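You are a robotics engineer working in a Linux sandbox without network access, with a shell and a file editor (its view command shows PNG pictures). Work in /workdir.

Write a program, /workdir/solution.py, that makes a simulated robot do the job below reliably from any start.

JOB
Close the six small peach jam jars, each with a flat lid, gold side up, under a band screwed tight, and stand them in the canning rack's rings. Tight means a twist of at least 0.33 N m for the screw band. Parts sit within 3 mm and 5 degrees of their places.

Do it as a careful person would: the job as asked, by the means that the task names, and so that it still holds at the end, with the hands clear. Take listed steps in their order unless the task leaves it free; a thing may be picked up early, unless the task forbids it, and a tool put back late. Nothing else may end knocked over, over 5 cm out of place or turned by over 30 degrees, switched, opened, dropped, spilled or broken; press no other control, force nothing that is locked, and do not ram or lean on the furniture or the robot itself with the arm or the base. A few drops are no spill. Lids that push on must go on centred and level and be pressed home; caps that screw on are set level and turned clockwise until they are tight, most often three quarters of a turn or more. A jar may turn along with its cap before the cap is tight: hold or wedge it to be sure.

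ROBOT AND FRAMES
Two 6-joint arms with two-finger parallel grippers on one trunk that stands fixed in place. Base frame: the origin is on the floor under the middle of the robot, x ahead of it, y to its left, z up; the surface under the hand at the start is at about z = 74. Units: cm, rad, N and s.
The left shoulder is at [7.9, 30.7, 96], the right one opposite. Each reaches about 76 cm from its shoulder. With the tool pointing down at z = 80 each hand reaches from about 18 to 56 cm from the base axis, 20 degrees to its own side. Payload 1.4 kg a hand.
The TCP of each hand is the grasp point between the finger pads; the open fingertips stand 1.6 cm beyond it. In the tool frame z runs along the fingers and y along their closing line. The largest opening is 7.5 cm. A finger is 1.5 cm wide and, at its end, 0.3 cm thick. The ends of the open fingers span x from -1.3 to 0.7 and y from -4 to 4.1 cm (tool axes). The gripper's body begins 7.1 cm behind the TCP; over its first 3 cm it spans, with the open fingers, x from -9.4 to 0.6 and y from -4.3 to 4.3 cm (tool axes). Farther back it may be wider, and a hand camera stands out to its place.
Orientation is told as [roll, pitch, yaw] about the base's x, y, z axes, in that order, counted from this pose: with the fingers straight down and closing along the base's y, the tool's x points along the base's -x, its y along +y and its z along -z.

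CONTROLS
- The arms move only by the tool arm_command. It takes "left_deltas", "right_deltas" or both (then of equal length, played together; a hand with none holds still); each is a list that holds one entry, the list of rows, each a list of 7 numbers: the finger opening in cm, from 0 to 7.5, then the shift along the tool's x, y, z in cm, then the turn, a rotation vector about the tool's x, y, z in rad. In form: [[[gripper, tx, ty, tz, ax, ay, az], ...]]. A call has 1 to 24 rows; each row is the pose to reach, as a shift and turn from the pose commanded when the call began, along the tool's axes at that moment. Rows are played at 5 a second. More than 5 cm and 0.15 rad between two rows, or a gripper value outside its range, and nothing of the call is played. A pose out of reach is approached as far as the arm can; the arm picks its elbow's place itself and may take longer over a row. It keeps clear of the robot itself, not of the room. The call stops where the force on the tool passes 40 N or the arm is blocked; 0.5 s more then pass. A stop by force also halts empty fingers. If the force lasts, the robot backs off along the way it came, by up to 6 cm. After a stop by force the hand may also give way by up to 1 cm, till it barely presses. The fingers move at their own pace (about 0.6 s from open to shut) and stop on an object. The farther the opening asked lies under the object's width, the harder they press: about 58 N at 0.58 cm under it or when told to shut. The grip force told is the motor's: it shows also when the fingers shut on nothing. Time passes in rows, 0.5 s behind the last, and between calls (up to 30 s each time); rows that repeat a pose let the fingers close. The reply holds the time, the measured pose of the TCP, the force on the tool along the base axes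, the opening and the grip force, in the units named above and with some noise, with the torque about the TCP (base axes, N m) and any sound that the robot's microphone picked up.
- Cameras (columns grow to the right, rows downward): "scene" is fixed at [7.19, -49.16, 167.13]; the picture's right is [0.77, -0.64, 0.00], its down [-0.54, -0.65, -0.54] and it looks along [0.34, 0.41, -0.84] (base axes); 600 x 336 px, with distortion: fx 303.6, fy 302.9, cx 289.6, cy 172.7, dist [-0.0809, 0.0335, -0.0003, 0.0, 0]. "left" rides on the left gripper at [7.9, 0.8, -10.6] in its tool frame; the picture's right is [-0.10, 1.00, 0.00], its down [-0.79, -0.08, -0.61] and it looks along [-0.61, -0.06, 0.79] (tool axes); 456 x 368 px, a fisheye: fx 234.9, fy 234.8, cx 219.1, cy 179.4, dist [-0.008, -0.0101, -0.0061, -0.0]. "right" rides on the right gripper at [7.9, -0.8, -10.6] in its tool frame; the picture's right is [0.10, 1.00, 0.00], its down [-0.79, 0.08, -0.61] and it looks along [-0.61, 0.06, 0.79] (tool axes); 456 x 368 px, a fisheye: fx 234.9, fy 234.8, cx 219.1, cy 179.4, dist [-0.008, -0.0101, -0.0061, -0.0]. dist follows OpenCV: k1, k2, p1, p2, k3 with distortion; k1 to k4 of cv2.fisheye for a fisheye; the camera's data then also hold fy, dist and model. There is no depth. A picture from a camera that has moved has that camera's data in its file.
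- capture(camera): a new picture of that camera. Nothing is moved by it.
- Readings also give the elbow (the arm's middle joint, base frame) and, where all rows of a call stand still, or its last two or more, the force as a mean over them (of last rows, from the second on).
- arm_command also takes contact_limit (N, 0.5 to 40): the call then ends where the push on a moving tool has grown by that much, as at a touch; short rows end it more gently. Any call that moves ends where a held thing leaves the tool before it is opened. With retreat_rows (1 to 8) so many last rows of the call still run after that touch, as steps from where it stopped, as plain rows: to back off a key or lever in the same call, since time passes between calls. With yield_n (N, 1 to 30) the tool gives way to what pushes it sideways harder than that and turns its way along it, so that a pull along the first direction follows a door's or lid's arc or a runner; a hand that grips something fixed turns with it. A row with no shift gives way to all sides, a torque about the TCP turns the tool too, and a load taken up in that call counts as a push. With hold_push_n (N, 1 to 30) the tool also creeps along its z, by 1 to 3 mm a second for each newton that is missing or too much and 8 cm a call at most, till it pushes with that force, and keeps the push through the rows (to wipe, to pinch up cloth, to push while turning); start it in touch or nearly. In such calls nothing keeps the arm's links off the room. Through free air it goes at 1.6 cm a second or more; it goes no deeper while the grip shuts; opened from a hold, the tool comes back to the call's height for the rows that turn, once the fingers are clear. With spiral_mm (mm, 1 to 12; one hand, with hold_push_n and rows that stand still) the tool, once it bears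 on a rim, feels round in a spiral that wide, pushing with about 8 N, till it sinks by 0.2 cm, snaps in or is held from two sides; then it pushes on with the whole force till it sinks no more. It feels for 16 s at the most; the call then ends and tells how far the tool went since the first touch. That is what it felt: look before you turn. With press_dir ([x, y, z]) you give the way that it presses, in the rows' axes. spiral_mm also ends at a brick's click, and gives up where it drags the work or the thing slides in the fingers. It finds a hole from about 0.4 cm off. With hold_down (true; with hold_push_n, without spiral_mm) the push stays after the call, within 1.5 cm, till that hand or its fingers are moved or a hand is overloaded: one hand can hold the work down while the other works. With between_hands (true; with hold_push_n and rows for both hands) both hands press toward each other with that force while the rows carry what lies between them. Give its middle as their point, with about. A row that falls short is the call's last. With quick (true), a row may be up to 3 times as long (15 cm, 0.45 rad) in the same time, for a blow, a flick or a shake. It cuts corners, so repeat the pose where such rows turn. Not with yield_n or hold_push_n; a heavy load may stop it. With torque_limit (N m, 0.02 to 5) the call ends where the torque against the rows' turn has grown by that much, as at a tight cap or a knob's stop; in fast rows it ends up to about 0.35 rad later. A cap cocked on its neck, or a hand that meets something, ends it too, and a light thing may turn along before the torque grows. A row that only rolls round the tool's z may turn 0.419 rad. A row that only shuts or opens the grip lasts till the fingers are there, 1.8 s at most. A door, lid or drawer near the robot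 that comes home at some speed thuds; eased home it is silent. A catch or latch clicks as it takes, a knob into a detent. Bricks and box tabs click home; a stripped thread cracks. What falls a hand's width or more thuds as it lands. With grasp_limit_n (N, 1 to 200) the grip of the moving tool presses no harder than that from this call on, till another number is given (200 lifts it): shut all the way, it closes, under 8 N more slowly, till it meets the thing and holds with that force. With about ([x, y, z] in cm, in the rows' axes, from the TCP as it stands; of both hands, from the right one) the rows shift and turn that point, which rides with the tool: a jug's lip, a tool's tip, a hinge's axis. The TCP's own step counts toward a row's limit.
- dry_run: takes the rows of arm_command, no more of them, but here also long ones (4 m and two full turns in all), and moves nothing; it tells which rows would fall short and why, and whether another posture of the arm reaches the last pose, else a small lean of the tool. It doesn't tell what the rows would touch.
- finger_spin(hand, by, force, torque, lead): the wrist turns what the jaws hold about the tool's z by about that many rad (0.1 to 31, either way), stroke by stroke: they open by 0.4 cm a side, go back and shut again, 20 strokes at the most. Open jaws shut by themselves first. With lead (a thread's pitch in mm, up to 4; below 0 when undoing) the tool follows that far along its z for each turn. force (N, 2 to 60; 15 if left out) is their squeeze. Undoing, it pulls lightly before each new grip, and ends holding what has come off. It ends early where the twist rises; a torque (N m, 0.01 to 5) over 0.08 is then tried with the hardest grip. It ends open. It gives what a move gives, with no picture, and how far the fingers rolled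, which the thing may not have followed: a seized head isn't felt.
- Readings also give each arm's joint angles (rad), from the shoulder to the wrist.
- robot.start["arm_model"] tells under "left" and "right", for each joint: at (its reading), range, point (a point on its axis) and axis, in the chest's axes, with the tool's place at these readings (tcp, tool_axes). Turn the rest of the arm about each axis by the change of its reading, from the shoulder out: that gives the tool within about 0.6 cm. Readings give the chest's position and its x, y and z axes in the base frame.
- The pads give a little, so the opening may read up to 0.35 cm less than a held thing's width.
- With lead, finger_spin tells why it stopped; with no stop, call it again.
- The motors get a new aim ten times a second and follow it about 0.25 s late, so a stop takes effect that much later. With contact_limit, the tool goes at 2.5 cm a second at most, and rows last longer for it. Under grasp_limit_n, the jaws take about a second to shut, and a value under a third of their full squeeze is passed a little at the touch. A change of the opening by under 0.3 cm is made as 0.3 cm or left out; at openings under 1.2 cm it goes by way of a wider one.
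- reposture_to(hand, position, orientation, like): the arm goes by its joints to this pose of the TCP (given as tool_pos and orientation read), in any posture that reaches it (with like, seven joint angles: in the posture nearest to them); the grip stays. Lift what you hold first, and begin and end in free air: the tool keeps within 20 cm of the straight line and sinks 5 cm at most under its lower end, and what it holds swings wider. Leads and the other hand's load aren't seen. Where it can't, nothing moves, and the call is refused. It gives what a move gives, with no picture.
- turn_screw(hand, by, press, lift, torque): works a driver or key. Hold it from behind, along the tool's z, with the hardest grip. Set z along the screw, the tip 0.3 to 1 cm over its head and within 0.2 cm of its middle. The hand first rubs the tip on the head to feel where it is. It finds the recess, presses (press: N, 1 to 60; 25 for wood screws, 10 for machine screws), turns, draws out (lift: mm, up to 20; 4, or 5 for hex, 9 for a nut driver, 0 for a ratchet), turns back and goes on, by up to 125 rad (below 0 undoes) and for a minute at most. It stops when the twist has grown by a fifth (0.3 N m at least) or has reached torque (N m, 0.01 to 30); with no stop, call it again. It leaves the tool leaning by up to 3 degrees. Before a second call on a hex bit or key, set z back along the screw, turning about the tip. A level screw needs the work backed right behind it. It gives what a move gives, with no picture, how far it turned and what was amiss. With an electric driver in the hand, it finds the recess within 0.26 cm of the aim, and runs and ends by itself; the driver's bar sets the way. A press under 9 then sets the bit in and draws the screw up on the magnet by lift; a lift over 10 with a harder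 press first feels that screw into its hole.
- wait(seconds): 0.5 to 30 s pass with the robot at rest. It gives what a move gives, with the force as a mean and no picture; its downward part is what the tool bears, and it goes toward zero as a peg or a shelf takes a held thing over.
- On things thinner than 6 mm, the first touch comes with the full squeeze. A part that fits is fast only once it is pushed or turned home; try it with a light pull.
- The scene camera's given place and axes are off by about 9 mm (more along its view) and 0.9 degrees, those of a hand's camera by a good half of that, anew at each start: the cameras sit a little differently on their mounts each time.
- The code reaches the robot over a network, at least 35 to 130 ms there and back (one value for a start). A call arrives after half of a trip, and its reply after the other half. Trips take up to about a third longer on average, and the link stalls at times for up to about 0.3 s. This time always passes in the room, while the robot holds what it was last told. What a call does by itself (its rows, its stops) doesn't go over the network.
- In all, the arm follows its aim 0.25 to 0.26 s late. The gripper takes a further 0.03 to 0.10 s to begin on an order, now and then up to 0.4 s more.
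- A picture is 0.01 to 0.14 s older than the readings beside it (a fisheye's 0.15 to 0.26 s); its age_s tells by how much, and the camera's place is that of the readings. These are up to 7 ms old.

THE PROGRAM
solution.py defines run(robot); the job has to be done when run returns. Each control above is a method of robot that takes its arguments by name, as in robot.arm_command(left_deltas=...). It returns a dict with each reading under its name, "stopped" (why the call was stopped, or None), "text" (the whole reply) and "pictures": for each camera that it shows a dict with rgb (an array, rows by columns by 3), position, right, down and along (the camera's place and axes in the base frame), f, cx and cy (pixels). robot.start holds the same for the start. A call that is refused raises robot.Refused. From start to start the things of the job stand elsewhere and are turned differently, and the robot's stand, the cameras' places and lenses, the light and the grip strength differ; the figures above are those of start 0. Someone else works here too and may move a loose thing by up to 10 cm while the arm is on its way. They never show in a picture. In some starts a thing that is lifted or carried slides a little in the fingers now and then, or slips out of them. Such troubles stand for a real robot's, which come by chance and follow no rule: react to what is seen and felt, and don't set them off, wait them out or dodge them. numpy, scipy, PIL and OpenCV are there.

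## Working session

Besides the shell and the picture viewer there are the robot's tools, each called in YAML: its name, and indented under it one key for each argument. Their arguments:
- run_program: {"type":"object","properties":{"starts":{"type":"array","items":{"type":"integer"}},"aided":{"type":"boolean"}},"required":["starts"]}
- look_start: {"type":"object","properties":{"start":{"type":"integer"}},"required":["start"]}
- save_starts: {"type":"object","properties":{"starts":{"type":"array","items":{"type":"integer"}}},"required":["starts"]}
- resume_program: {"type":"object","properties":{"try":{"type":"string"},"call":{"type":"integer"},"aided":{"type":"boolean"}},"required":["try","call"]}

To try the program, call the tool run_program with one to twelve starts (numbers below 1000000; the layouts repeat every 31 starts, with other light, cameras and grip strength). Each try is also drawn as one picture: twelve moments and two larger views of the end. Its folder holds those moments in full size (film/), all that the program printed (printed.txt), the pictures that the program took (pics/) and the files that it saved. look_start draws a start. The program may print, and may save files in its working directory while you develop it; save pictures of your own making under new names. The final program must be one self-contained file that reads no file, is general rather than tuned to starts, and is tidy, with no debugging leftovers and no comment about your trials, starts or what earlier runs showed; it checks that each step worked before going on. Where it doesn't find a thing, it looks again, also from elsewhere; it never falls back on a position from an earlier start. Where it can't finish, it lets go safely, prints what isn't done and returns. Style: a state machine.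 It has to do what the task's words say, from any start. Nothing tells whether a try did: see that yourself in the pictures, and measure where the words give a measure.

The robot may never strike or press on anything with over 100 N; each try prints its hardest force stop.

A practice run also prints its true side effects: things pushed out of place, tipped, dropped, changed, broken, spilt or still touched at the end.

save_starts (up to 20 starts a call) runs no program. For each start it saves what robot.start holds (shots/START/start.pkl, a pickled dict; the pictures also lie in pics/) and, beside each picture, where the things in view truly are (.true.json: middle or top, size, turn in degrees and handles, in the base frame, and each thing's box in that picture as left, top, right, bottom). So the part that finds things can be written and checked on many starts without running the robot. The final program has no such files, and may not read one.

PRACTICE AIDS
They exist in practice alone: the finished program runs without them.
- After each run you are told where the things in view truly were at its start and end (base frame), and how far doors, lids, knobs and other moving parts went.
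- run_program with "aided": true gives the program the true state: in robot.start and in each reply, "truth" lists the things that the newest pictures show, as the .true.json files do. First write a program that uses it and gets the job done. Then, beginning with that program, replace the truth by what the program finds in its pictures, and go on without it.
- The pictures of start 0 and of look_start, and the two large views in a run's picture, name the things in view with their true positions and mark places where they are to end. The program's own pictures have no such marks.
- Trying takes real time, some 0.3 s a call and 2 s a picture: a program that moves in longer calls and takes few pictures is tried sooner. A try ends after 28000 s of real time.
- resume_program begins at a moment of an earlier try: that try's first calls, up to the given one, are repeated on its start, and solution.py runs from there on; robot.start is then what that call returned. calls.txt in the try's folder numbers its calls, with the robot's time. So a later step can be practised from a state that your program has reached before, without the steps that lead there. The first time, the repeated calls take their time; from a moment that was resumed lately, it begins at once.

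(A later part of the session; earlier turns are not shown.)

```bash
cd /workdir && cat src/a_*.py src/b_*.py
```

```text
import time
from contextlib import contextmanager
from dataclasses import dataclass
from itertools import islice, product

import cv2
import numpy as np
from scipy.optimize import least_squares
from scipy.spatial import cKDTree
from scipy.spatial.transform import Rotation

# ---------------------------------------------------------------- geometry (cm, rad; poses come singly or stacked)

X, Y, Z = np.eye(3)
CROSS = np.array([np.cross(np.eye(3), axis) for axis in (X, Y, Z)])
TOOL_DOWN = np.diag([-1.0, 1.0, -1.0])


def rot(vector):
    return cv2.Rodrigues(np.asarray(vector, float))[0]


def rotvec(R):
    return Rotation.from_matrix(R).as_rotvec()


def about(axis, angle):
    """The rotation about the x, y or z axis."""
    K, angle = CROSS["xyz".index(axis)], np.asarray(angle, float)[..., None, None]
    return np.eye(3) + np.sin(angle) * K + (1 - np.cos(angle)) * (K @ K)


def frame(R, p):
    T = np.zeros(max(R.shape[:-2], np.shape(p)[:-1], key=len) + (4, 4))
    T[..., :3, :3], T[..., :3, 3], T[..., 3, 3] = R, p, 1.0
    return T


def inverse(T):
    return np.linalg.inv(T)


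def apply(T, points):
    points = np.asarray(points, float)
    shift = T[..., None, :3, 3] if points.ndim > 1 else T[..., :3, 3]
    return points @ T[..., :3, :3].swapaxes(-1, -2) + shift


def shifted(T, shift):
    return frame(T[..., :3, :3], T[..., :3, 3] + shift)


def raised(T, height):
    return shifted(T, np.multiply.outer(height, Z))


def upright(place):
    return frame(np.eye(3), place)


def turned(T, R):
    """T turned where it is."""
    return frame(R @ T[:3, :3], T[:3, 3])


def tool_axes(heading, lean=0.0, spin=0.0):
    """The tool pointing down, leant forward towards heading and spun clockwise about its own axis."""
    return about("z", heading) @ about("y", -lean) @ TOOL_DOWN @ about("z", spin)


def between(A, B, share):
    turn = np.multiply.outer(share, rotvec(B[:3, :3] @ A[:3, :3].T))
    return frame(Rotation.from_rotvec(turn).as_matrix() @ A[:3, :3], A[:3, 3] + np.multiply.outer(share, (B - A)[:3, 3]))


def gap(a, b):
    """The distance of two places seen from above."""
    step = np.subtract(a, b)
    return np.hypot(step[..., 0], step[..., 1])


def ramp(values, low, high):
    return np.clip((values - low) / (high - low), 0, 1)


def circle(radius, z, count=72):
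    a = np.arange(count) * 2 * np.pi / count
    return np.c_[radius * np.cos(a), radius * np.sin(a), np.full(count, z)]


# ---------------------------------------------------------------- kinematics

JOINTS = [0, 1, 3, 4, 5, 6]
SAG = np.radians([0.0, 0.035, 0.03, 0.3, 0.0, 0.0])             # give of the links, per N m
STIFFNESS = np.array([80.0, 80.0, 80.0, 10.0, 10.0, 10.0])      # of the motors, N m per rad
PINCH = np.array([-0.3, 0.0, 1.2])                              # between the fingertips, in the tool's frame
WEIGHTS = np.array([11.0, 9.0, 4.0, 7.0])                       # N, at the elbow, the wrist, its centre and the hand
BORNE = np.array([[0] * 4, [1] * 4, [0, 1, 1, 1], [0, 0, 1, 1], [0] * 4, [0] * 4])     # by which joints


class Chain:
    """One arm's kinematics: a turn about the vertical, three pitches in that plane, and the wrist's yaw and roll.

    The joints' angles are those of the motors; offsets, sag and base tell how the arm truly stands."""

    def __init__(self, model, chest):
        points = apply(chest, np.array(model["point"])[JOINTS])
        axes = np.array(model["axis"])[JOINTS] @ chest[:3, :3].T
        U, _, V = np.linalg.svd(np.array(model["tool_axes"]).T)
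        tool = chest @ frame(U @ V, model["tcp"])
        centre = points[5] + axes[5] * ((points[4] - points[5]) @ axes[5])
        self.shoulder, self.centre = points[0], apply(inverse(tool), centre)
        flat = self.in_plane(np.vstack([points[1:4], centre]))
        upper, fore, wrist = np.diff(flat)
        self.root = flat[0]
        self.lengths = np.array([abs(upper), abs(fore), wrist * np.exp(1j * self.wrist_angles(tool)[2])])
        q = self.read_joints(tool)
        signs = np.sign(np.sum(self.links(q)[1] * axes, axis=1))
        spans = np.array(model["range"])[JOINTS] - np.array(model["at"])[JOINTS, None]
        self.low, self.high = q + np.sort(signs[:, None] * spans).T
        self.offsets, self.base = np.zeros(6), np.eye(4)

    def heading_to(self, place):
        return np.arctan2(place[..., 1] - self.shoulder[1], place[..., 0] - self.shoulder[0])

    def distance_to(self, place):
        return gap(place, self.shoulder)

    def in_plane(self, place):
        """A place in the arm's upright plane, as a complex number."""
        return self.distance_to(place) + 1j * (place[..., 2] - self.shoulder[2])

    def wrist_angles(self, T):
        """For a pose of the tool: the wrist's centre in the arm's plane, its heading, and the pitch, yaw and roll."""
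        centre = apply(T, self.centre)
        heading = self.heading_to(centre)
        M = about("z", -heading) @ T[..., :3, :3] @ TOOL_DOWN
        return (self.in_plane(centre), heading, np.arctan2(M[..., 0, 2], M[..., 2, 2]),
                -np.arcsin(np.clip(M[..., 1, 2], -1, 1)), np.arctan2(M[..., 1, 0], M[..., 1, 1]))

    def read_joints(self, T):
        """The angles at which the tool reads this pose; the elbow is straight where it is too far."""
        centre, heading, pitch, yaw, roll = self.wrist_angles(T)
        upper, fore, wrist = self.lengths
        span = centre - wrist * np.exp(-1j * pitch) - self.root
        elbow = np.arccos(np.clip(((abs(span) ** 2 - upper ** 2 - fore ** 2) / (2 * upper * fore)).real, -1, 1))
        shoulder = np.angle((upper + fore * np.exp(-1j * elbow)) / span)
        return np.stack([heading, shoulder, elbow, pitch - shoulder - elbow, yaw, roll], axis=-1)

    def links(self, q):
        """The tool's pose as it reads at these angles, and each joint's axis and place."""
        pitches = np.cumsum(q[..., 1:4], axis=-1)
        flat = self.root + np.cumsum(self.lengths * np.exp(-1j * pitches), axis=-1)
        flat = np.concatenate([np.broadcast_to([0, self.root], flat[..., :2].shape), flat, flat[..., 2:]], axis=-1)
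        plane = about("z", q[..., 0])
        points = self.shoulder + flat.real[..., None] * plane[..., None, :, 0] + flat.imag[..., None] * Z
        yawed = plane @ about("y", pitches[..., 2]) @ about("x", q[..., 4])
        R = yawed @ about("z", q[..., 5]) @ TOOL_DOWN
        axes = np.stack([plane[..., 2], *[plane[..., 1]] * 3, yawed[..., 0], yawed[..., 2]], axis=-2)
        return frame(R, points[..., 5, :] - R @ self.centre), axes, points

    def read_pose(self, q):
        return self.links(q)[0]

    def levers(self, q):
        """The torques on the joints (N m): of the arm's weight, of a newton on the fingertips, and of a twist."""
        T, axes, points = self.links(q)
        masses = np.concatenate([points[..., 2:5, :], apply(T, [[-4.0, 0.0, -10.0], PINCH])], axis=-2)
        arms = (masses[..., None, :, :] - points[..., None, :]) / 100
        lever = axes[..., 1, None] * arms[..., 0] - axes[..., 0, None] * arms[..., 1]
        return (lever[..., :4] * BORNE) @ WEIGHTS, lever[..., 4], -axes[..., 2]

    def sag(self, q, load):
        own, tip, _ = self.levers(q)
        return SAG * (own + np.asarray(load)[..., None] * tip)

    def aim(self, q, push, twist=0.0):
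        """The pose to command for the fingertips to stay at q, pressing down (N) and twisting clockwise (N m)."""
        _, tip, turn = self.levers(q)
        return self.read_pose(q + (np.asarray(push)[..., None] * tip + twist * turn) / STIFFNESS)

    def true_pose(self, q, load=0.0):
        return self.base @ self.read_pose(q + self.offsets + self.sag(q, load))

    def true_joints(self, T, load=0.0):
        q = self.read_joints(inverse(self.base) @ T) - self.offsets
        return q - self.sag(q - self.sag(q, load), load)

    def reaches(self, T, margin=0.07, bend=0.25):
        """Whether the arm gets to a pose, clear of its joints' ends and with its elbow this bent."""
        q = self.read_joints(inverse(self.base) @ T)
        slack = np.minimum(q - self.offsets - self.low, self.high - q + self.offsets).min(axis=-1)
        return (slack > margin) & (q[..., 2] + np.minimum(-self.offsets[2], 0) > bend)


# ---------------------------------------------------------------- the things' shapes

TABLE = 74.0
RACK_FLOOR, PLATE = TABLE + 0.55, TABLE + 0.72      # where the jars stand, and where the rack's holes appear
HOLE_PITCH, HOLE_COUNT = 2.0, np.array([14, 9])


class Shape:
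    """A round thing as circles (radius, height over its foot): those of its outline and of its bore."""

    def __init__(self, outline, bore=(), on_jar=False):
        self.outline = [circle(*c) for c in outline]
        self.bore = [circle(*c) for c in bore]
        self.on_jar = on_jar            # the outline's lower side merges with the jam, whose flanks count instead
        radius, bottom = outline[0]
        top = max(z for r, z in outline if r == radius)
        self.wall = (FLANK_RADIUS, FLANK_LEVELS) if on_jar else (radius, np.arange(bottom + 0.15, top, 0.15))


JAR_HEIGHT, JAM_LEVEL, BAND_HEIGHT = 9.8, 9.1, 1.55
LID_SEAT = 9.65         # heights over a jar's foot: of its lid's foot,
THREAD_START = 9.3      # of a band's foot where its thread begins to take,
THREAD_END = 8.6        # and where it is home
THREAD_PITCH = 0.62
FLANK_RADIUS, FLANK_LEVELS = 2.92, np.arange(2.5, 7.3, 0.4)
JAR = Shape([(2.87, JAM_LEVEL)], on_jar=True)     # the glass hardly shows; the jam's top does
LID_ON_JAR = Shape([(3.35, 9.97), (3.34, 10.14)], on_jar=True)
LID = Shape([(3.35, 0.35), (3.34, 0.52)])
BAND_OUTLINE = np.array([(3.62, 0.1), (3.62, 1.3), (3.48, BAND_HEIGHT)])
BAND = Shape(BAND_OUTLINE, [(2.85, BAND_HEIGHT), (3.55, 0.0)])
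BAND_ON_JAR, LOOSE_ON_JAR = (Shape(BAND_OUTLINE + [0, level]) for level in (THREAD_END, 9.15))


# ---------------------------------------------------------------- pictures

class Picture:
    """A hand camera's picture, with the camera's true pose in the base frame."""

    def __init__(self, shot, pose=None, hidden=None):
        self.rgb = shot["rgb"]
        self.focal = np.array([shot["f"], shot["fy"]])
        self.centre = np.array([shot["cx"], shot["cy"]])
        self.dist = np.array(shot["dist"])
        U, _, V = np.linalg.svd(np.array([shot["right"], shot["down"], shot["along"]], float).T)
        self.read_pose = frame(U @ V, shot["position"])
        self.pose = self.read_pose if pose is None else pose
        rows, columns = np.indices(self.rgb.shape[:2])
        self.clear = np.hypot(columns - self.centre[0], rows - self.centre[1]) < 232
        if hidden is not None:
            self.clear &= ~hidden
        self.balance()

    def balance(self):
        """Colours relative to the table's, with their brightness, strength and redness."""
        image = cv2.GaussianBlur(self.rgb.astype(np.float32), (0, 0), 0.5) + 4
        pixels = image[self.clear][::7]
        pixels = pixels[pixels.sum(1) > np.percentile(pixels.sum(1), 45)]
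        tint = pixels[:, 2] / pixels[:, 0]
        white = np.median(pixels[tint >= np.percentile(tint, 45)], axis=0)
        self.balanced = (image / white).astype(np.float32)
        red, green, blue = np.moveaxis(self.balanced, 2, 0)
        self.bright = (red + green + blue) / 3
        self.colour = (red - blue) / (red + blue + 0.05)
        self.redness = (red - green) / (np.maximum(red - blue, 0) + 0.08)

    def bend(self, angle):
        return np.polyval([*self.dist[::-1], 1.0], angle * angle)

    def image_of(self, local):
        radius = np.hypot(local[..., 0], local[..., 1]) + 1e-9
        angle = np.minimum(np.arctan2(radius, local[..., 2]), 1.4)
        return local[..., :2] * (angle * self.bend(angle) / radius)[..., None] * self.focal + self.centre

    def project(self, points):
        return self.image_of(apply(inverse(self.pose), points))

    def on_plane(self, pixels, z):
        """Where the pixels' rays meet the level z; NaN for rays that look too flat."""
        flat = (np.asarray(pixels, float) - self.centre) / self.focal
        radius = np.linalg.norm(flat, axis=-1, keepdims=True) + 1e-9
        angle = radius
        for _ in range(8):
            angle = radius / self.bend(angle)
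        rays = np.concatenate([flat / radius * np.sin(angle), np.cos(angle)], axis=-1) @ self.pose[:3, :3].T
        drop = np.where(rays[..., 2:] < -0.25, rays[..., 2:], np.nan)
        return self.pose[:3, 3] + rays * (z - self.pose[2, 3]) / drop

    def sample(self, image, pixels, border=0.0):
        grid = np.asarray(pixels, np.float32)
        grid = grid.reshape(len(grid), -1, 2)
        values = cv2.remap(image.astype(np.float32), grid, None, cv2.INTER_LINEAR, borderValue=border)
        return values.reshape(np.shape(pixels)[:-1] + image.shape[2:])

    def sees(self, pixels):
        return self.sample(self.clear, pixels) > 0.99


def contour(picture, shape, pose):
    """The points of a thing that make its contour, with the directions that lead off it in the picture."""
    points, normals = [], []
    for circles, side in ((shape.outline, 1), (shape.bore, -1)):
        if not circles:
            continue
        drawn = [picture.project(apply(pose, c)) for c in circles]
        hull = cv2.convexHull(np.vstack(drawn).astype(np.float32))
        for own, pixels in zip(circles, drawn):
            along = np.roll(pixels, -1, axis=0) - np.roll(pixels, 1, axis=0)
            normal = along[:, ::-1] * [1, -1] / (np.linalg.norm(along, axis=1)[:, None] + 1e-9)
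            normal *= side * np.sign(np.sum(normal * (pixels - pixels.mean(0))))
            if side > 0:
                keep = [cv2.pointPolygonTest(hull, tuple(p), True) < 0.05 for p in pixels.tolist()]
            else:
                others = [d.astype(np.float32) for d in drawn if d is not pixels]
                keep = [all(cv2.pointPolygonTest(d, tuple(p), False) > 0 for d in others) for p in pixels.tolist()]
            if shape.on_jar:
                up = picture.project(apply(pose, own + [0, 0, 0.1])) - pixels
                keep = keep & (np.sum(normal * up, axis=1) > -0.1 * np.linalg.norm(up, axis=1))
            points.append(own[keep])
            normals.append(normal[keep])
    (x, y, z), (radius, levels) = apply(inverse(pose), picture.pose[:3, 3]), shape.wall
    if len(levels) and np.hypot(x, y) > max(z - JAR_HEIGHT if shape.on_jar else 0.5 * (z - levels[-1]), 2 * radius):
        for side in (-1, 1):
            angle = np.arctan2(y, x) + side * np.arccos(radius / np.hypot(x, y))
            out = np.array([np.cos(angle), np.sin(angle), 0.0])
            flank = radius * out + np.outer(levels, [0, 0, 1])
            normal = picture.project(apply(pose, flank + 0.1 * out)) - picture.project(apply(pose, flank))
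            points.append(flank)
            normals.append(normal / np.linalg.norm(normal, axis=1)[:, None])
    return np.vstack(points), np.vstack(normals)


def find_edges(picture, pixels, normals, reach):
    """Along each normal, in half pixels: how much each place looks like the thing's edge, its exact offset,
    and whether the contour is in view there.

    The edge is the last step before an even background, which a highlight on the rim does not mislead."""
    steps = np.arange(-reach - 4, reach + 5.51, 0.5)
    lines = pixels[:, None] + steps[:, None] * normals[:, None]
    seen, colour, rgb = picture.sees(lines), picture.sample(picture.colour, lines), picture.sample(picture.balanced, lines)
    change = np.linalg.norm(rgb[:, 3:-1] - rgb[:, 1:-3] + 0.5 * (rgb[:, 4:] - rgb[:, :-4]), axis=-1)
    here = np.arange(8, len(steps) - 11)
    before, step, after = (change[:, here - 2 + k] for k in (-1, 0, 1))
    beyond = np.max([change[:, here - 2 + k] for k in (4, 5, 6, 7)], axis=0)
    inside, outside = np.maximum(colour[:, here - 3], colour[:, here - 8]), colour[:, here + 4]
    marks = ramp(step / (beyond + 0.06), 0.55, 1.3) * (0.3 + 0.7 * ramp(inside - outside, 0.0, 0.15)) * (inside > 0.08)
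    marks *= (step > 0.07) & (step >= before) & (step >= after) & seen[:, here - 4] & seen[:, here + 4]
    fine = np.clip(0.5 * (after - before) / np.maximum(2 * step - before - after, 1e-6), -1, 1)
    return marks, steps[here] + 0.5 * fine, seen[:, here[len(here) // 2]]


def best_shift(marks, J, reach, height):
    """The shift that lays the most of the contour on edges; J tells how it moves each point along its normal."""
    sizes, axes = np.linalg.eigh(2 * J[:, :2].T @ J[:, :2] / len(J))
    grid = np.mgrid[-reach:reach + 0.1:0.5, -reach:reach + 0.1:0.5].reshape(2, -1).T
    flat = np.c_[grid / np.sqrt(sizes) @ axes.T, np.zeros(len(grid))]
    nearer = np.r_[-np.linalg.lstsq(J[:, :2], J[:, 2], rcond=None)[0], 1.0]
    marks = cv2.GaussianBlur(np.pad(marks, ((0, 0), (4, 4))), (9, 1), 1.3)
    options = []
    for rise in np.linspace(-2, 2, 9) if height > 0.1 else [0.0]:
        shifts = flat + rise * height * nearer
        index = np.clip(np.round(2 * (shifts @ J.T + reach)).astype(int) + 4, 0, marks.shape[1] - 1)
        scores = marks[np.arange(len(J)), index].sum(axis=1) * (1 - 0.1 * np.sum(grid ** 2, axis=1) / reach ** 2 - 0.02 * rise ** 2)
        options.append((scores.max(), *shifts[np.argmax(scores)]))
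    return max(options)[1:]


class Fit:
    """A thing's pose from its contour, with the shares of the contour that are in view and that agree."""

    def __init__(self, pose, seen, support):
        self.pose, self.seen, self.support = pose, seen, support
        self.place = pose[:3, 3]
        self.tilt = float(np.arccos(np.clip(pose[2, 2], -1, 1)))


def fit_shape(picture, shape, start, reach=6.0, height=0.1, tilt=1e-4):
    """Fit a shape's contour to the picture; height and tilt tell how far these may be from the start's."""
    state = np.zeros(5)

    def placed(x):
        return frame(rot([x[3], x[4], 0]) @ start[:3, :3], start[:3, 3] + x[:3])

    for span, freedom in ((reach, None), (3.0, 0.3), (2.0, 1.0), (2.0, 1.0)):
        points, normals = contour(picture, shape, placed(state))
        pixels = picture.project(apply(placed(state), points))
        marks, offsets, seen = find_edges(picture, pixels, normals, span)
        distinct = marks.any(axis=1)
        if distinct.sum() < 10:
            return Fit(placed(state), seen.mean(), 0.0)
        J = np.stack([np.sum((picture.project(apply(placed(state + d), points)) - pixels) * normals, axis=1) / 1e-3
                      for d in 1e-3 * np.eye(5)], axis=1)
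        if freedom is None:
            state[:3] = best_shift(marks, J[:, :3], span, height)
            continue
        offsets = offsets[np.arange(len(J)), np.argmax(marks * np.exp(-0.5 * (offsets / span) ** 2), axis=1)]
        prior = 1 / np.array([5.0, 5.0, height, tilt * freedom, tilt * freedom])
        step = np.zeros(5)
        for width in (span / 2, 0.7, 0.5, 0.5):
            weight = distinct / (1 + ((offsets - J @ step) / width) ** 2) ** 2
            normal = J.T @ (J * weight[:, None]) + np.diag(prior ** 2)
            step = np.linalg.solve(normal, J.T @ (weight * offsets) - prior ** 2 * state)
        state += step
    tolerance = max(0.8, 0.07 * np.linalg.norm(J[:, :2], axis=1).max())
    agree = distinct & (np.abs(offsets - J @ step) < tolerance)
    return Fit(placed(state), seen.mean(), agree.sum() / max(seen.sum(), 1))


def dark_spots(picture):
    """Small dark spots on a light ground: their pixels, and their places if they are the rack's holes."""
    grey = cv2.GaussianBlur(picture.bright, (0, 0), 0.35)
    ground = cv2.morphologyEx(grey, cv2.MORPH_CLOSE, cv2.getStructuringElement(cv2.MORPH_ELLIPSE, (15, 15)))
    depth = (ground - grey) / (ground + 0.03)
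    spots = []
    count, labels, boxes, _ = cv2.connectedComponentsWithStats(((depth > 0.27) & (ground > 0.35) & picture.clear).astype(np.uint8))
    for i in range(1, count):
        x, y, w, h, area = boxes[i]
        if 3 <= area <= 170 and area >= 0.5 * w * h and max(w, h) <= min(17, 3 * min(w, h)) and min(x, y) >= 2:
            window = np.s_[y - 2:y + h + 2, x - 2:x + w + 2]
            own = cv2.dilate((labels[window] == i).astype(np.uint8), np.ones((3, 3), np.uint8))
            m = cv2.moments(np.clip(depth[window] - 0.14, 0, 0.3) * own)
            spots.append((x - 2 + m["m10"] / m["m00"], y - 2 + m["m01"] / m["m00"]))
    pixels = np.array(spots).reshape(-1, 2)
    places = picture.on_plane(pixels, PLATE)
    return pixels[np.isfinite(places[:, 0])], places[np.isfinite(places[:, 0])]


def find_holes(picture):
    """The rack's holes in view: their pixels, their whole-numbered places in the grid, and the grid's turn."""
    pixels, places = dark_spots(picture)
    places = places[:, :2]
    if len(places) < 20:
        return None
    distances, nearest = cKDTree(places).query(places, 5)
    arms = places[nearest[:, 1:]] - places[:, None]
    phase = np.exp(4j * np.arctan2(arms[..., 1], arms[..., 0])).mean(axis=1)
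    squareness = np.abs(phase) - np.abs(distances[:, 1:] / HOLE_PITCH - 1).max(axis=1)
    best = None
    for seed in np.argsort(-squareness)[:6]:
        if squareness[seed] < 0.55:
            break
        turn = np.angle(phase[seed]) / 4
        grid = (places - places[seed]) @ rot([0, 0, turn])[:2, :2] / distances[seed, 1:].mean()
        taken = np.zeros(len(places), bool)
        for radius in (1.5, 2.3, 3.2, 4.5, 6.5, 9, 17, 17):
            whole = np.round(grid)
            taken = (np.abs(grid - whole).max(axis=1) < (0.25 if radius < 3 else 0.14)) & (np.hypot(*whole.T) < radius)
            if taken.sum() < 4:
                break
            H = cv2.findHomography(places[taken], whole[taken])[0] if taken.sum() >= 12 else None
            if H is None:
                flat = np.c_[places, np.ones(len(places))]
                grid = flat @ np.linalg.lstsq(flat[taken], whole[taken], rcond=None)[0]
            else:
                grid = cv2.perspectiveTransform(places[None], H)[0]
        neighbours = cKDTree(whole[taken]).query_ball_point(whole, 1.5, return_length=True)
        taken &= neighbours >= 3
        if taken.sum() >= 20 and (best is None or taken.sum() > len(best[0])):
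            best = pixels[taken], whole[taken].astype(int), turn
    return best


def find_fingertips(grey, guesses):
    """The pixels of the dark fingertips near the guessed ones."""
    tips = []
    for u, v in np.round(guesses).astype(int):
        window = cv2.resize(grey[v - 32:v + 40, u - 36:u + 36], None, fx=4, fy=4, interpolation=cv2.INTER_CUBIC)
        level = (np.percentile(window[-60:], 8) + np.percentile(window, 70)) / 2
        _, labels, boxes, _ = cv2.connectedComponentsWithStats((window < level).astype(np.uint8))
        rows, columns = np.nonzero(labels == 1 + np.argmax(boxes[1:, 4]))
        end = rows < rows.min() + 16
        tips.append([u - 36.375 + columns[end].mean() / 4, v - 32.375 + rows[end].mean() / 4])
    return np.array(tips)
```

```bash
cd /workdir && cat src/c_*.py src/d_*.py
```

```text
# ---------------------------------------------------------------- one arm

OPEN = 7.5
BASE_PITCH = -0.015      # the arms' feet usually stand tilted back by this much
FINGERTIPS = np.array([[0.63, -3.86, 1.12], [0.63, 3.86, 1.12]])    # their corners seen by the camera


class Setback(Exception):
    """A step did not work; the state machine looks again and decides anew."""


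def strides(poses, speed, turn):
    """How many rows it takes from each pose to the next, at up to speed cm and turn rad a row."""
    steps = np.diff(poses, axis=0)
    return np.maximum(np.linalg.norm(steps[:, :3, 3], axis=1) / speed,
                      np.linalg.norm(steps[:, :3, :3], axis=(1, 2)) / np.sqrt(2) / turn) + 1e-6


def paced(way, speed):
    """Rows along a way (the pose for each share of it) that start and end gently, at up to speed cm a row."""
    cruise = int(np.ceil(6 * strides(way(np.linspace(0, 1, 7)), speed, 0.125).max()))
    paces = np.array([0.3, 0.7] + [1.0] * (cruise - 2) + [0.7, 0.3] if cruise > 1 else [0.6, 0.4])
    return way(np.cumsum(paces) / paces.sum())


def line(A, B, speed):
    return paced(lambda share: between(A, B, share), speed)


class Arm:
    """An arm with its camera. Poses are true ones, as far as the calibration knows them."""

    def __init__(self, link, name):
        self.link, self.name = link, name
        start = link.reply
        self.chain = Chain(start["arm_model"][name], frame(np.array(start["chest axes"]).T, start["chest position"]))
        self.mount = self.read_mount = inverse(self.read_pose) @ Picture(start["pictures"][name]).read_pose
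        self.hidden = None              # the pixels that the hand itself covers
        self.opening = OPEN
        self.load = 0.0                 # N, the weight that the hand bears
        self.aim = None                 # the commanded pose, while the hand presses
        self.hold = None
        self.rack_views, self.greys = [], []

    def reading(self, what):
        return self.link.reply[f"{self.name}_{what}"]

    @property
    def read_pose(self):
        R = Rotation.from_euler("xyz", self.reading("orientation")).as_matrix()
        return frame(R @ TOOL_DOWN, self.reading("tool_pos"))

    @property
    def joints(self):
        return self.chain.read_joints(self.read_pose)

    @property
    def pose(self):
        return self.chain.true_pose(self.joints, self.load)

    @property
    def width(self):
        return self.reading("finger_gap")

    @property
    def force(self):
        """What the hand feels beside its load."""
        return self.reading("contact_force") + self.load * Z

    @property
    def touches(self):
        return self.force[2] > 5.5 or np.linalg.norm(self.force) > 12.0

    def look(self):
        time.sleep(0.5)                 # pictures are older than the readings, so the arm must have come to rest
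        picture = Picture(self.link.call("capture", camera=self.name)["pictures"][self.name], hidden=self.hidden)
        picture.joints = self.chain.read_joints(picture.read_pose @ inverse(self.read_mount))
        picture.tool = self.chain.true_pose(picture.joints, self.load)
        picture.pose = picture.tool @ self.mount
        return picture

    def sweep(self, A, B, speed):
        """Rows from A to B on which all joints move evenly."""
        chain = self.chain
        a, b = chain.read_joints(inverse(chain.base) @ np.array([A, B]))
        return paced(lambda share: chain.base @ chain.read_pose(a + np.outer(share, b - a)), speed)

    def play(self, poses, push=None, twist=0.0, load=None, **limit):
        """Follow the poses row by row; tells whether the given limit ended the move.

        The soft joints are aimed beyond the poses, so that they bear the load (N) and the fingertips press
        straight down with push (N, one number or one for each pose) and twist clockwise (N m)."""
        chain, poses = self.chain, np.array(poses)
        if not chain.reaches(poses, margin=-0.1, bend=0.02).all():
            raise Setback(f"a pose is out of the {self.name} arm's reach")
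        origin = chain.aim(self.joints, -self.load) if self.aim is None else self.aim
        loads = np.interp(np.arange(len(poses)), [-1, min(3, len(poses) - 1)],
                          [self.load, self.load if load is None else load])
        aims = chain.aim(chain.true_joints(poses, loads), (0.0 if push is None else push) - loads, twist)
        aims = np.array([origin, *aims])
        counts = np.ceil(strides(aims, 4.5, 0.14))
        aims = np.vstack([between(A, B, np.arange(1, n + 1) / n) for A, B, n in zip(aims, aims[1:], counts)])
        self.aim, self.load = None, loads[-1]
        for first in range(0, len(aims), 24):
            part = aims[first:first + 24]
            steps = inverse(origin) @ part
            if self.rows(np.c_[steps[:, :3, 3], rotvec(steps[:, :3, :3])], **limit):
                return True
            origin = part[-1]
        self.aim = None if push is None else origin
        return False

    def rows(self, rows, **options):
        rows = [[float(v) for v in (self.opening, *row)] for row in rows]
        reply = self.link.call("arm_command", **{f"{self.name}_deltas": [rows]}, **options)
        stopped = reply["stopped"]
        if "out of reach" in reply["text"]:
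            raise Setback(f"the {self.name} arm has fallen short")
        if stopped and not ("torque_limit" in options and "torque" in stopped):
            raise Setback(stopped)
        return bool(stopped)

    def move(self, goal, speed=1.0, **options):
        """Go straight to the goal and come to rest there."""
        self.play([*line(self.pose, goal, speed), goal, goal], **options)

    def is_at(self, goal, within):
        """Whether the hand, or the foot of what it holds, is this near the goal: forward, sideways and up."""
        point = np.zeros(3) if self.hold is None else self.hold.in_tool[:3, 3]
        error = np.array([np.cross(goal[:3, 1], Z), goal[:3, 1], Z]) @ apply(goal - self.pose, point)
        return np.all(np.abs(error) < within) and np.linalg.norm(rotvec(goal[:3, :3] @ self.pose[:3, :3].T)) < 0.015

    def settle(self, goal, within, tries=4):
        """Creep to the goal until the hand is there, or touches something."""
        for _ in range(tries):
            if self.is_at(goal, within) or self.touches:
                break
            self.move(goal)

    def descend(self, goal, step):
        """Go straight down in short steps, each of which mends the drift of the last; tells whether the way was free."""
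        height = self.pose[2, 3] - goal[2, 3]
        for rest in np.linspace(height, 0, max(int(np.ceil(height / step)), 1) + 1)[1:]:
            self.move(raised(goal, rest), 0.6)
            if self.touches:
                return False
        return True

    def relax(self):
        """Stop pressing."""
        if self.aim is not None:
            self.play([self.pose] * 2, push=0.0)
            self.aim = None
        for _ in range(5):
            if self.force[2] > 5.5:
                self.move(raised(self.pose, 0.5))

    def grip(self, opening, force=200):
        self.opening = opening
        self.rows(np.zeros((2, 6)), grasp_limit_n=force)

    # ---- calibration on the rack's grid of holes

    def note_rack(self, picture):
        """Keep what a picture tells of the camera's pose over the rack's grid."""
        self.greys.append(picture.bright)
        found = find_holes(picture)
        if found is None:
            return None
        pixels, cells, turn = found
        holes = np.c_[cells * HOLE_PITCH, np.zeros(len(cells))]
        R = rot([0, 0, turn])
        guess = inverse(frame(R, np.mean(picture.on_plane(pixels, PLATE) - holes @ R.T, axis=0))) @ picture.pose

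        def moved(x):
            return guess @ frame(rot(x[3:]), x[:3])

        fit = least_squares(lambda x: (picture.image_of(apply(inverse(moved(x)), holes)) - pixels).ravel(),
                            np.zeros(6), loss="soft_l1", f_scale=0.3)
        if np.median(np.abs(fit.fun)) > 0.25:
            return None
        camera = moved(fit.x)
        self.rack_views.append((picture.joints, camera, holes))
        return apply(picture.pose @ inverse(camera), holes)

    def calibrate(self, picture):
        """Fit the joints' offsets, the base and the camera's mount; returns the rack's pose, or None."""
        grey = np.median(self.greys, axis=0)
        tips = find_fingertips(grey, picture.image_of(apply(inverse(self.read_mount), FINGERTIPS)))
        chain, views = self.chain, self.rack_views
        joints, cameras = (np.array([view[k] for view in views]) for k in (0, 1))
        prior = np.r_[np.radians([0.3, 0.4, 2.5, 2.0, 2.5]), [0.5] * 3, [0.007] * 3, 0.6, 0.004, 0.008, 9, 9, 1]
        first = chain.true_pose(views[0][0]) @ self.mount @ inverse(views[0][1])
        first = frame(rot([0, 0, rotvec(first[:3, :3])[2]]), [*first[:2, 3], PLATE])

        def adopt(x):
            chain.offsets = np.r_[0.0, x[:5]]
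            self.mount = frame(rot(x[8:11]) @ self.read_mount[:3, :3], self.read_mount[:3, 3] + x[5:8])
            R = rot([x[12], x[13] + BASE_PITCH, 0])
            chain.base = frame(R, chain.shoulder - R @ chain.shoulder + x[11] * Z)
            return frame(rot([0, 0, x[16]]) @ first[:3, :3], first[:3, 3] + [x[14], x[15], 0])

        def align(grid):
            """For each view, the whole steps and quarter turns that lay its holes on the common grid."""
            shifts = []
            for q, camera, holes in views:
                seen = inverse(grid) @ chain.true_pose(q) @ self.mount @ inverse(camera)
                R = rot([0, 0, np.round(rotvec(seen[:3, :3])[2] / (np.pi / 2)) * np.pi / 2])
                middle = holes.mean(axis=0)
                steps = np.round((apply(seen, middle) - R @ middle) / HOLE_PITCH) * [1, 1, 0]
                shifts.append(frame(R, steps * HOLE_PITCH))
            return shifts

        def errors(x, shifts, trust):
            grid = adopt(x)
            E = inverse(chain.true_pose(joints)) @ grid @ np.array(shifts) @ cameras @ inverse(self.mount)
            misses = np.c_[trust * E[:, :3, 3] / 0.06, rotvec(E[:, :3, :3]) / 0.002].ravel()
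            fingers = (picture.image_of(apply(inverse(self.mount), FINGERTIPS)) - tips).ravel() / 0.25
            return np.concatenate([misses, fingers, x / prior])

        x = np.zeros(len(prior))
        for trust in (0.0, 0.3, 1.0):
            shifts = align(adopt(x))
            fit = least_squares(errors, x, args=(shifts, trust), loss="soft_l1", f_scale=2, x_scale=prior, max_nfev=12)
            x = fit.x
        self.misfit = float(np.sqrt(np.mean(fit.fun[:-len(prior)] ** 2)))
        self.hidden = gripper_mask(grey, tips)
        grid = adopt(x)
        rack = rack_in_grid(np.vstack([apply(shift, view[2]) for view, shift in zip(views, shifts)]))
        return None if rack is None or self.misfit > 2.5 else grid @ rack


def gripper_mask(grey, tips):
    """The pixels that the open hand hides, from the median of its pictures."""
    u, v = np.round(tips.mean(axis=0)).astype(int)
    level = (np.median(grey[v + 130:v + 170, u - 40:u + 40]) + np.median(grey[v - 60:v + 40, u - 30:u + 30])) / 2
    dark = grey < level
    dark[:int(tips[:, 1].min()) - 4] = False
    dark[v + 135:] = True
    _, labels = cv2.connectedComponents(dark.astype(np.uint8))
    return cv2.dilate((labels == labels[-1, u]).astype(np.uint8), np.ones((5, 5), np.uint8)) > 0


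def rack_in_grid(holes):
    """The rack's pose in a grid of which these holes were seen, or None if they leave it open."""
    cells = np.round(holes[:, :2] / HOLE_PITCH).astype(int)
    options = []
    for size, turn in ((HOLE_COUNT, 0.0), (HOLE_COUNT[::-1], np.pi / 2)):
        middle = np.median(cells, axis=0).astype(int) - size // 2
        for step in np.ndindex(13, 13):
            low = middle + np.array(step) - 6
            inside = np.all((cells >= low) & (cells < low + size), axis=1).sum()
            options.append((inside, *(low + (size - 1) / 2) * HOLE_PITCH, turn))
    (count, x, y, turn), (second, *_) = sorted(options, reverse=True)[:2]
    return frame(rot([0, 0, turn]), [x, y, 0]) if count >= second + 3 and count > 0.9 * len(cells) else None


class Link:
    """The robot, with its newest readings."""

    def __init__(self, robot):
        self.robot, self.reply = robot, dict(robot.start)

    def call(self, control, **arguments):
        try:
            reply = getattr(self.robot, control)(**arguments)
        except self.robot.Refused as refusal:
            raise Setback(f"{control} was refused: {refusal}") from None
        self.reply.update(reply)
        return reply


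# ---------------------------------------------------------------- finding the things

BOARD, POST = TABLE + 1.0, TABLE + 1.8      # the tops of the lids' board and of its posts
LEDGE, LEDGE_LEVELS = 16.5, (80.0, 86.5)    # the plate that bears the arms may reach over the table
CENTRED = 0.17                              # a jar this near its ring's middle is left alone
CELL = 0.4
AREA = np.stack(np.meshgrid(np.arange(10, 90, CELL), np.arange(-68, 86, CELL), [0.0], indexing="ij"), -1)[:, :, 0]


def jam_paint(picture):
    return ramp(picture.colour, 0.25, 0.45) * ramp(picture.redness, 0.36, 0.44)


def gold_paint(picture):
    return ramp(picture.colour, 0.24, 0.38) * ramp(picture.redness, 0.44, 0.38)


def brass_paint(picture):
    return ramp(picture.colour, 0.07, 0.2) * ramp(picture.redness, 0.5, 0.42)


@dataclass(eq=False)
class Kind:
    """How a sort of thing looks and how it is held."""
    name: str
    shape: Shape
    paint: object       # marks the pixels that have its colour
    painted: tuple      # the radii between which its top has that colour
    feet: tuple         # the levels on which it may stand
    radius: float
    height: float
    tip: float          # the fingertips' height over its foot when it is gripped
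    hover: float        # the hand waits this far above that for a last look
    squeeze: float
    weight: float


OPEN_JAR = Kind("open jar", JAR, jam_paint, (0, 2.6), (TABLE,), 3.35, JAR_HEIGHT, 5.9, 5.2, 200, 4.2)
LIDDED_JAR = Kind("jar with a lid", LID_ON_JAR, gold_paint, (0, 3.1), (TABLE,), 3.35, 10.0, 5.9, 5.4, 200, 4.2)
BANDED_JAR = Kind("jar with a loose band", LOOSE_ON_JAR, gold_paint, (0, 3.3), (), 3.62, 10.9, 8.9, 2.6, 200, 4.3)
CLOSED_JAR = Kind("closed jar", BAND_ON_JAR, gold_paint, (0, 3.3), (TABLE, RACK_FLOOR), 3.62, 10.2, 7.4, 3.4, 200, 4.3)
FLAT_LID = Kind("lid", LID, gold_paint, (0, 3.1), (POST, TABLE), 3.35, 0.4, -0.1, 1.6, 12, 0.0)
SCREW_BAND = Kind("band", BAND, brass_paint, (2.9, 3.6), (TABLE,), 3.62, BAND_HEIGHT, 0.35, 1.8, 40, 0.0)
JARS = (OPEN_JAR, LIDDED_JAR, BANDED_JAR, CLOSED_JAR)
KINDS = (*JARS, FLAT_LID, SCREW_BAND)


@dataclass(eq=False)
class Thing:
    kind: Kind
    place: np.ndarray       # the middle of its foot
    off: np.ndarray = None  # how far it was seen to stand from the middle of its ring
    troubles: int = 0

    @property
    def top(self):
        return self.place + [0, 0, self.kind.height]

    @property
    def centred(self):
        return self.off is not None and np.hypot(*self.off[:2]) < CENTRED


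def suggestions(picture, kind, foot):
    """The places where the picture's colours suggest a thing of this kind."""
    level = foot + kind.shape.outline[-1][0, 2]
    points = AREA + [0, 0, level]
    pixels = picture.project(points)
    near = np.linalg.norm(points - picture.pose[:3, 3], axis=-1) < 2.5 * (picture.pose[2, 3] - level)
    paint = (picture.sample(kind.paint(picture), pixels) - 0.5) * (picture.sees(pixels) & near)
    radius = np.hypot(*np.mgrid[-13:14, -13:14]) * CELL
    low, high = kind.painted
    own = (radius >= low) & (radius <= high)
    others = [zone / zone.sum() for zone in (abs(radius - high - 1.15) < 0.45, radius < low - 1.3) if zone.any()]
    score = cv2.filter2D(paint.astype(np.float32), -1, (own / own.sum() - np.mean(others, axis=0)).astype(np.float32))
    return AREA[(score > 0.35) & (score >= cv2.dilate(score, np.ones((9, 9), np.uint8)))] + [0, 0, foot]


def paint_share(picture, kind, place):
    """How much of the thing's top has its colour, or None if it is not in view."""
    pixels = picture.project(place + circle(kind.painted[1] - 0.4, kind.shape.outline[-1][0, 2], 24))
    seen = picture.sees(pixels)
    return picture.sample(kind.paint(picture), pixels)[seen].mean() if seen.mean() > 0.6 else None


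def find_jam(picture, place):
    """A jar's place, mended sideways by the jam that shows through its glass; None if it is not about there."""
    side = np.cross([0, 0, 1], picture.pose[:3, 3] - place)
    side /= np.linalg.norm(side)
    steps, shifts = np.arange(-6.0, 6.01, 0.05), np.arange(-1.5, 1.51, 0.05)
    jam = ramp(picture.colour, 0.12, 0.32) * ramp(picture.redness, 0.34, 0.42) * ramp(picture.redness, 0.8, 0.65)
    across = place + steps[:, None, None] * side + np.outer(np.arange(3.0, 6.1, 0.5), [0, 0, 1])
    profile = picture.sample(jam, picture.project(across)).mean(axis=1)
    beyond = np.abs(steps - shifts[:, None]) - 3.1
    flanks = -beyond * np.exp(-(beyond / 0.8) ** 2)
    match = flanks @ profile / np.maximum(flanks, 0).sum(axis=1)
    return place + side * shifts[np.argmax(match)] if match.max() > 0.4 else None


def sight_things(picture):
    """What a picture may show: each a kind, a level, a place and a merit."""
    for kind in KINDS:
        for foot in kind.feet:
            for place in suggestions(picture, kind, foot):
                fit = fit_shape(picture, kind.shape, upright(place), reach=5.0, height=0.02)
                if fit.support > 0.55 and fit.seen > 0.6:
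                    nearness = 30 / np.linalg.norm(fit.place - picture.pose[:3, 3])
                    yield kind, foot, fit.place, (fit.support - 0.53) * fit.seen * nearness ** 2


def find_things(pictures, sightings):
    """The things on which the pictures agree, the surest first."""
    claims = []
    for kind, foot, place, _ in sightings:
        places, merits = zip(*[(p, m) for k, f, p, m in sightings if k is kind and f == foot and gap(p, place) < 1.2])
        claims.append((sum(merits), Thing(kind, np.r_[np.average(places, axis=0, weights=merits)[:2], foot])))
    things = []
    for merit, thing in sorted(claims, key=lambda claim: -claim[0]):
        if merit < 0.1 or any(gap(thing.place, other.place) < 5.5 for other in things):
            continue
        if thing.kind in JARS:
            shares = [paint_share(p, thing.kind, thing.place) for p in pictures if gap(p.pose[:3, 3], thing.place) < 42]
            shares = [share for share in shares if share is not None]
            if not shares or np.mean(np.array(shares) > 0.5) < 0.6:
                continue
        things.append(thing)
    return things


def rack_holes(picture):
    found = find_holes(picture)
    return np.empty((0, 3)) if found is None else picture.on_plane(found[0], PLATE)


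def hole_errors(rack, places):
    """How far each place lies from the nearest hole of a rack at this pose."""
    cells = apply(inverse(rack), places)[:, :2] / HOLE_PITCH + (HOLE_COUNT - 1) / 2
    return (cells - np.clip(np.round(cells), 0, HOLE_COUNT - 1)) * HOLE_PITCH @ rack[:3, :2].T


def is_astray(rack, holes):
    return len(holes) > 0 and np.mean(np.linalg.norm(hole_errors(rack, holes), axis=1) > 0.7) > 0.15


def rack_shift(picture, rack, near):
    """How far the holes round a place appear from where they belong, or None if too few of them show."""
    places = dark_spots(picture)[1]
    errors = hole_errors(rack, places[np.linalg.norm(places - near, axis=1) < 13.0])
    errors = errors[np.linalg.norm(errors, axis=1) < 0.7]
    if len(errors) < 5:
        return None
    agreeing = errors[np.linalg.norm(errors - np.median(errors, axis=0), axis=1) < 0.2]
    return agreeing.mean(axis=0) if len(agreeing) >= max(5, 0.6 * len(errors)) else None


def find_rack(views):
    """The rack's pose from the holes seen in several views, or None."""
    holes = max(views, key=len)
    distances, nearest = cKDTree(holes).query(holes, 3)
    steps = (holes[nearest[:, 1:]] - holes[:, None])[distances[:, 1:] < 1.2 * HOLE_PITCH]
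    R = rot([0, 0, np.angle(np.exp(4j * np.arctan2(steps[:, 1], steps[:, 0])).mean()) / 4])
    phase = np.angle(np.exp(2j * np.pi * (holes @ R)[:, :2] / HOLE_PITCH).mean(axis=0))
    grid = frame(R, R @ [*phase * HOLE_PITCH / (2 * np.pi), PLATE])
    rack = rack_in_grid(apply(inverse(grid), np.vstack(views)))
    return None if rack is None else grid @ rack


def find_ledge(picture):
    """How far forward the dark plate under the arms reaches, from a picture taken above its edge."""
    xs, ys = np.arange(12.0, 21.0, 0.1), picture.pose[1, 3] + np.arange(-16.0, 16.0)
    reaches = []
    for z in LEDGE_LEVELS:
        pixels = picture.project(np.stack(np.meshgrid(xs, ys, [z]), -1)[:, :, 0])
        seen = picture.sees(pixels)
        bright = np.log(picture.sample(picture.bright, pixels) + 0.05)
        step = ((bright[:, 4:] - bright[:, :-4]) * (seen[:, 4:] & seen[:, :-4])).sum(axis=0)
        reaches.append(xs[2 + np.argmax(step)])
    return float(np.clip(min(reaches), LEDGE - 2, LEDGE + 2))
```

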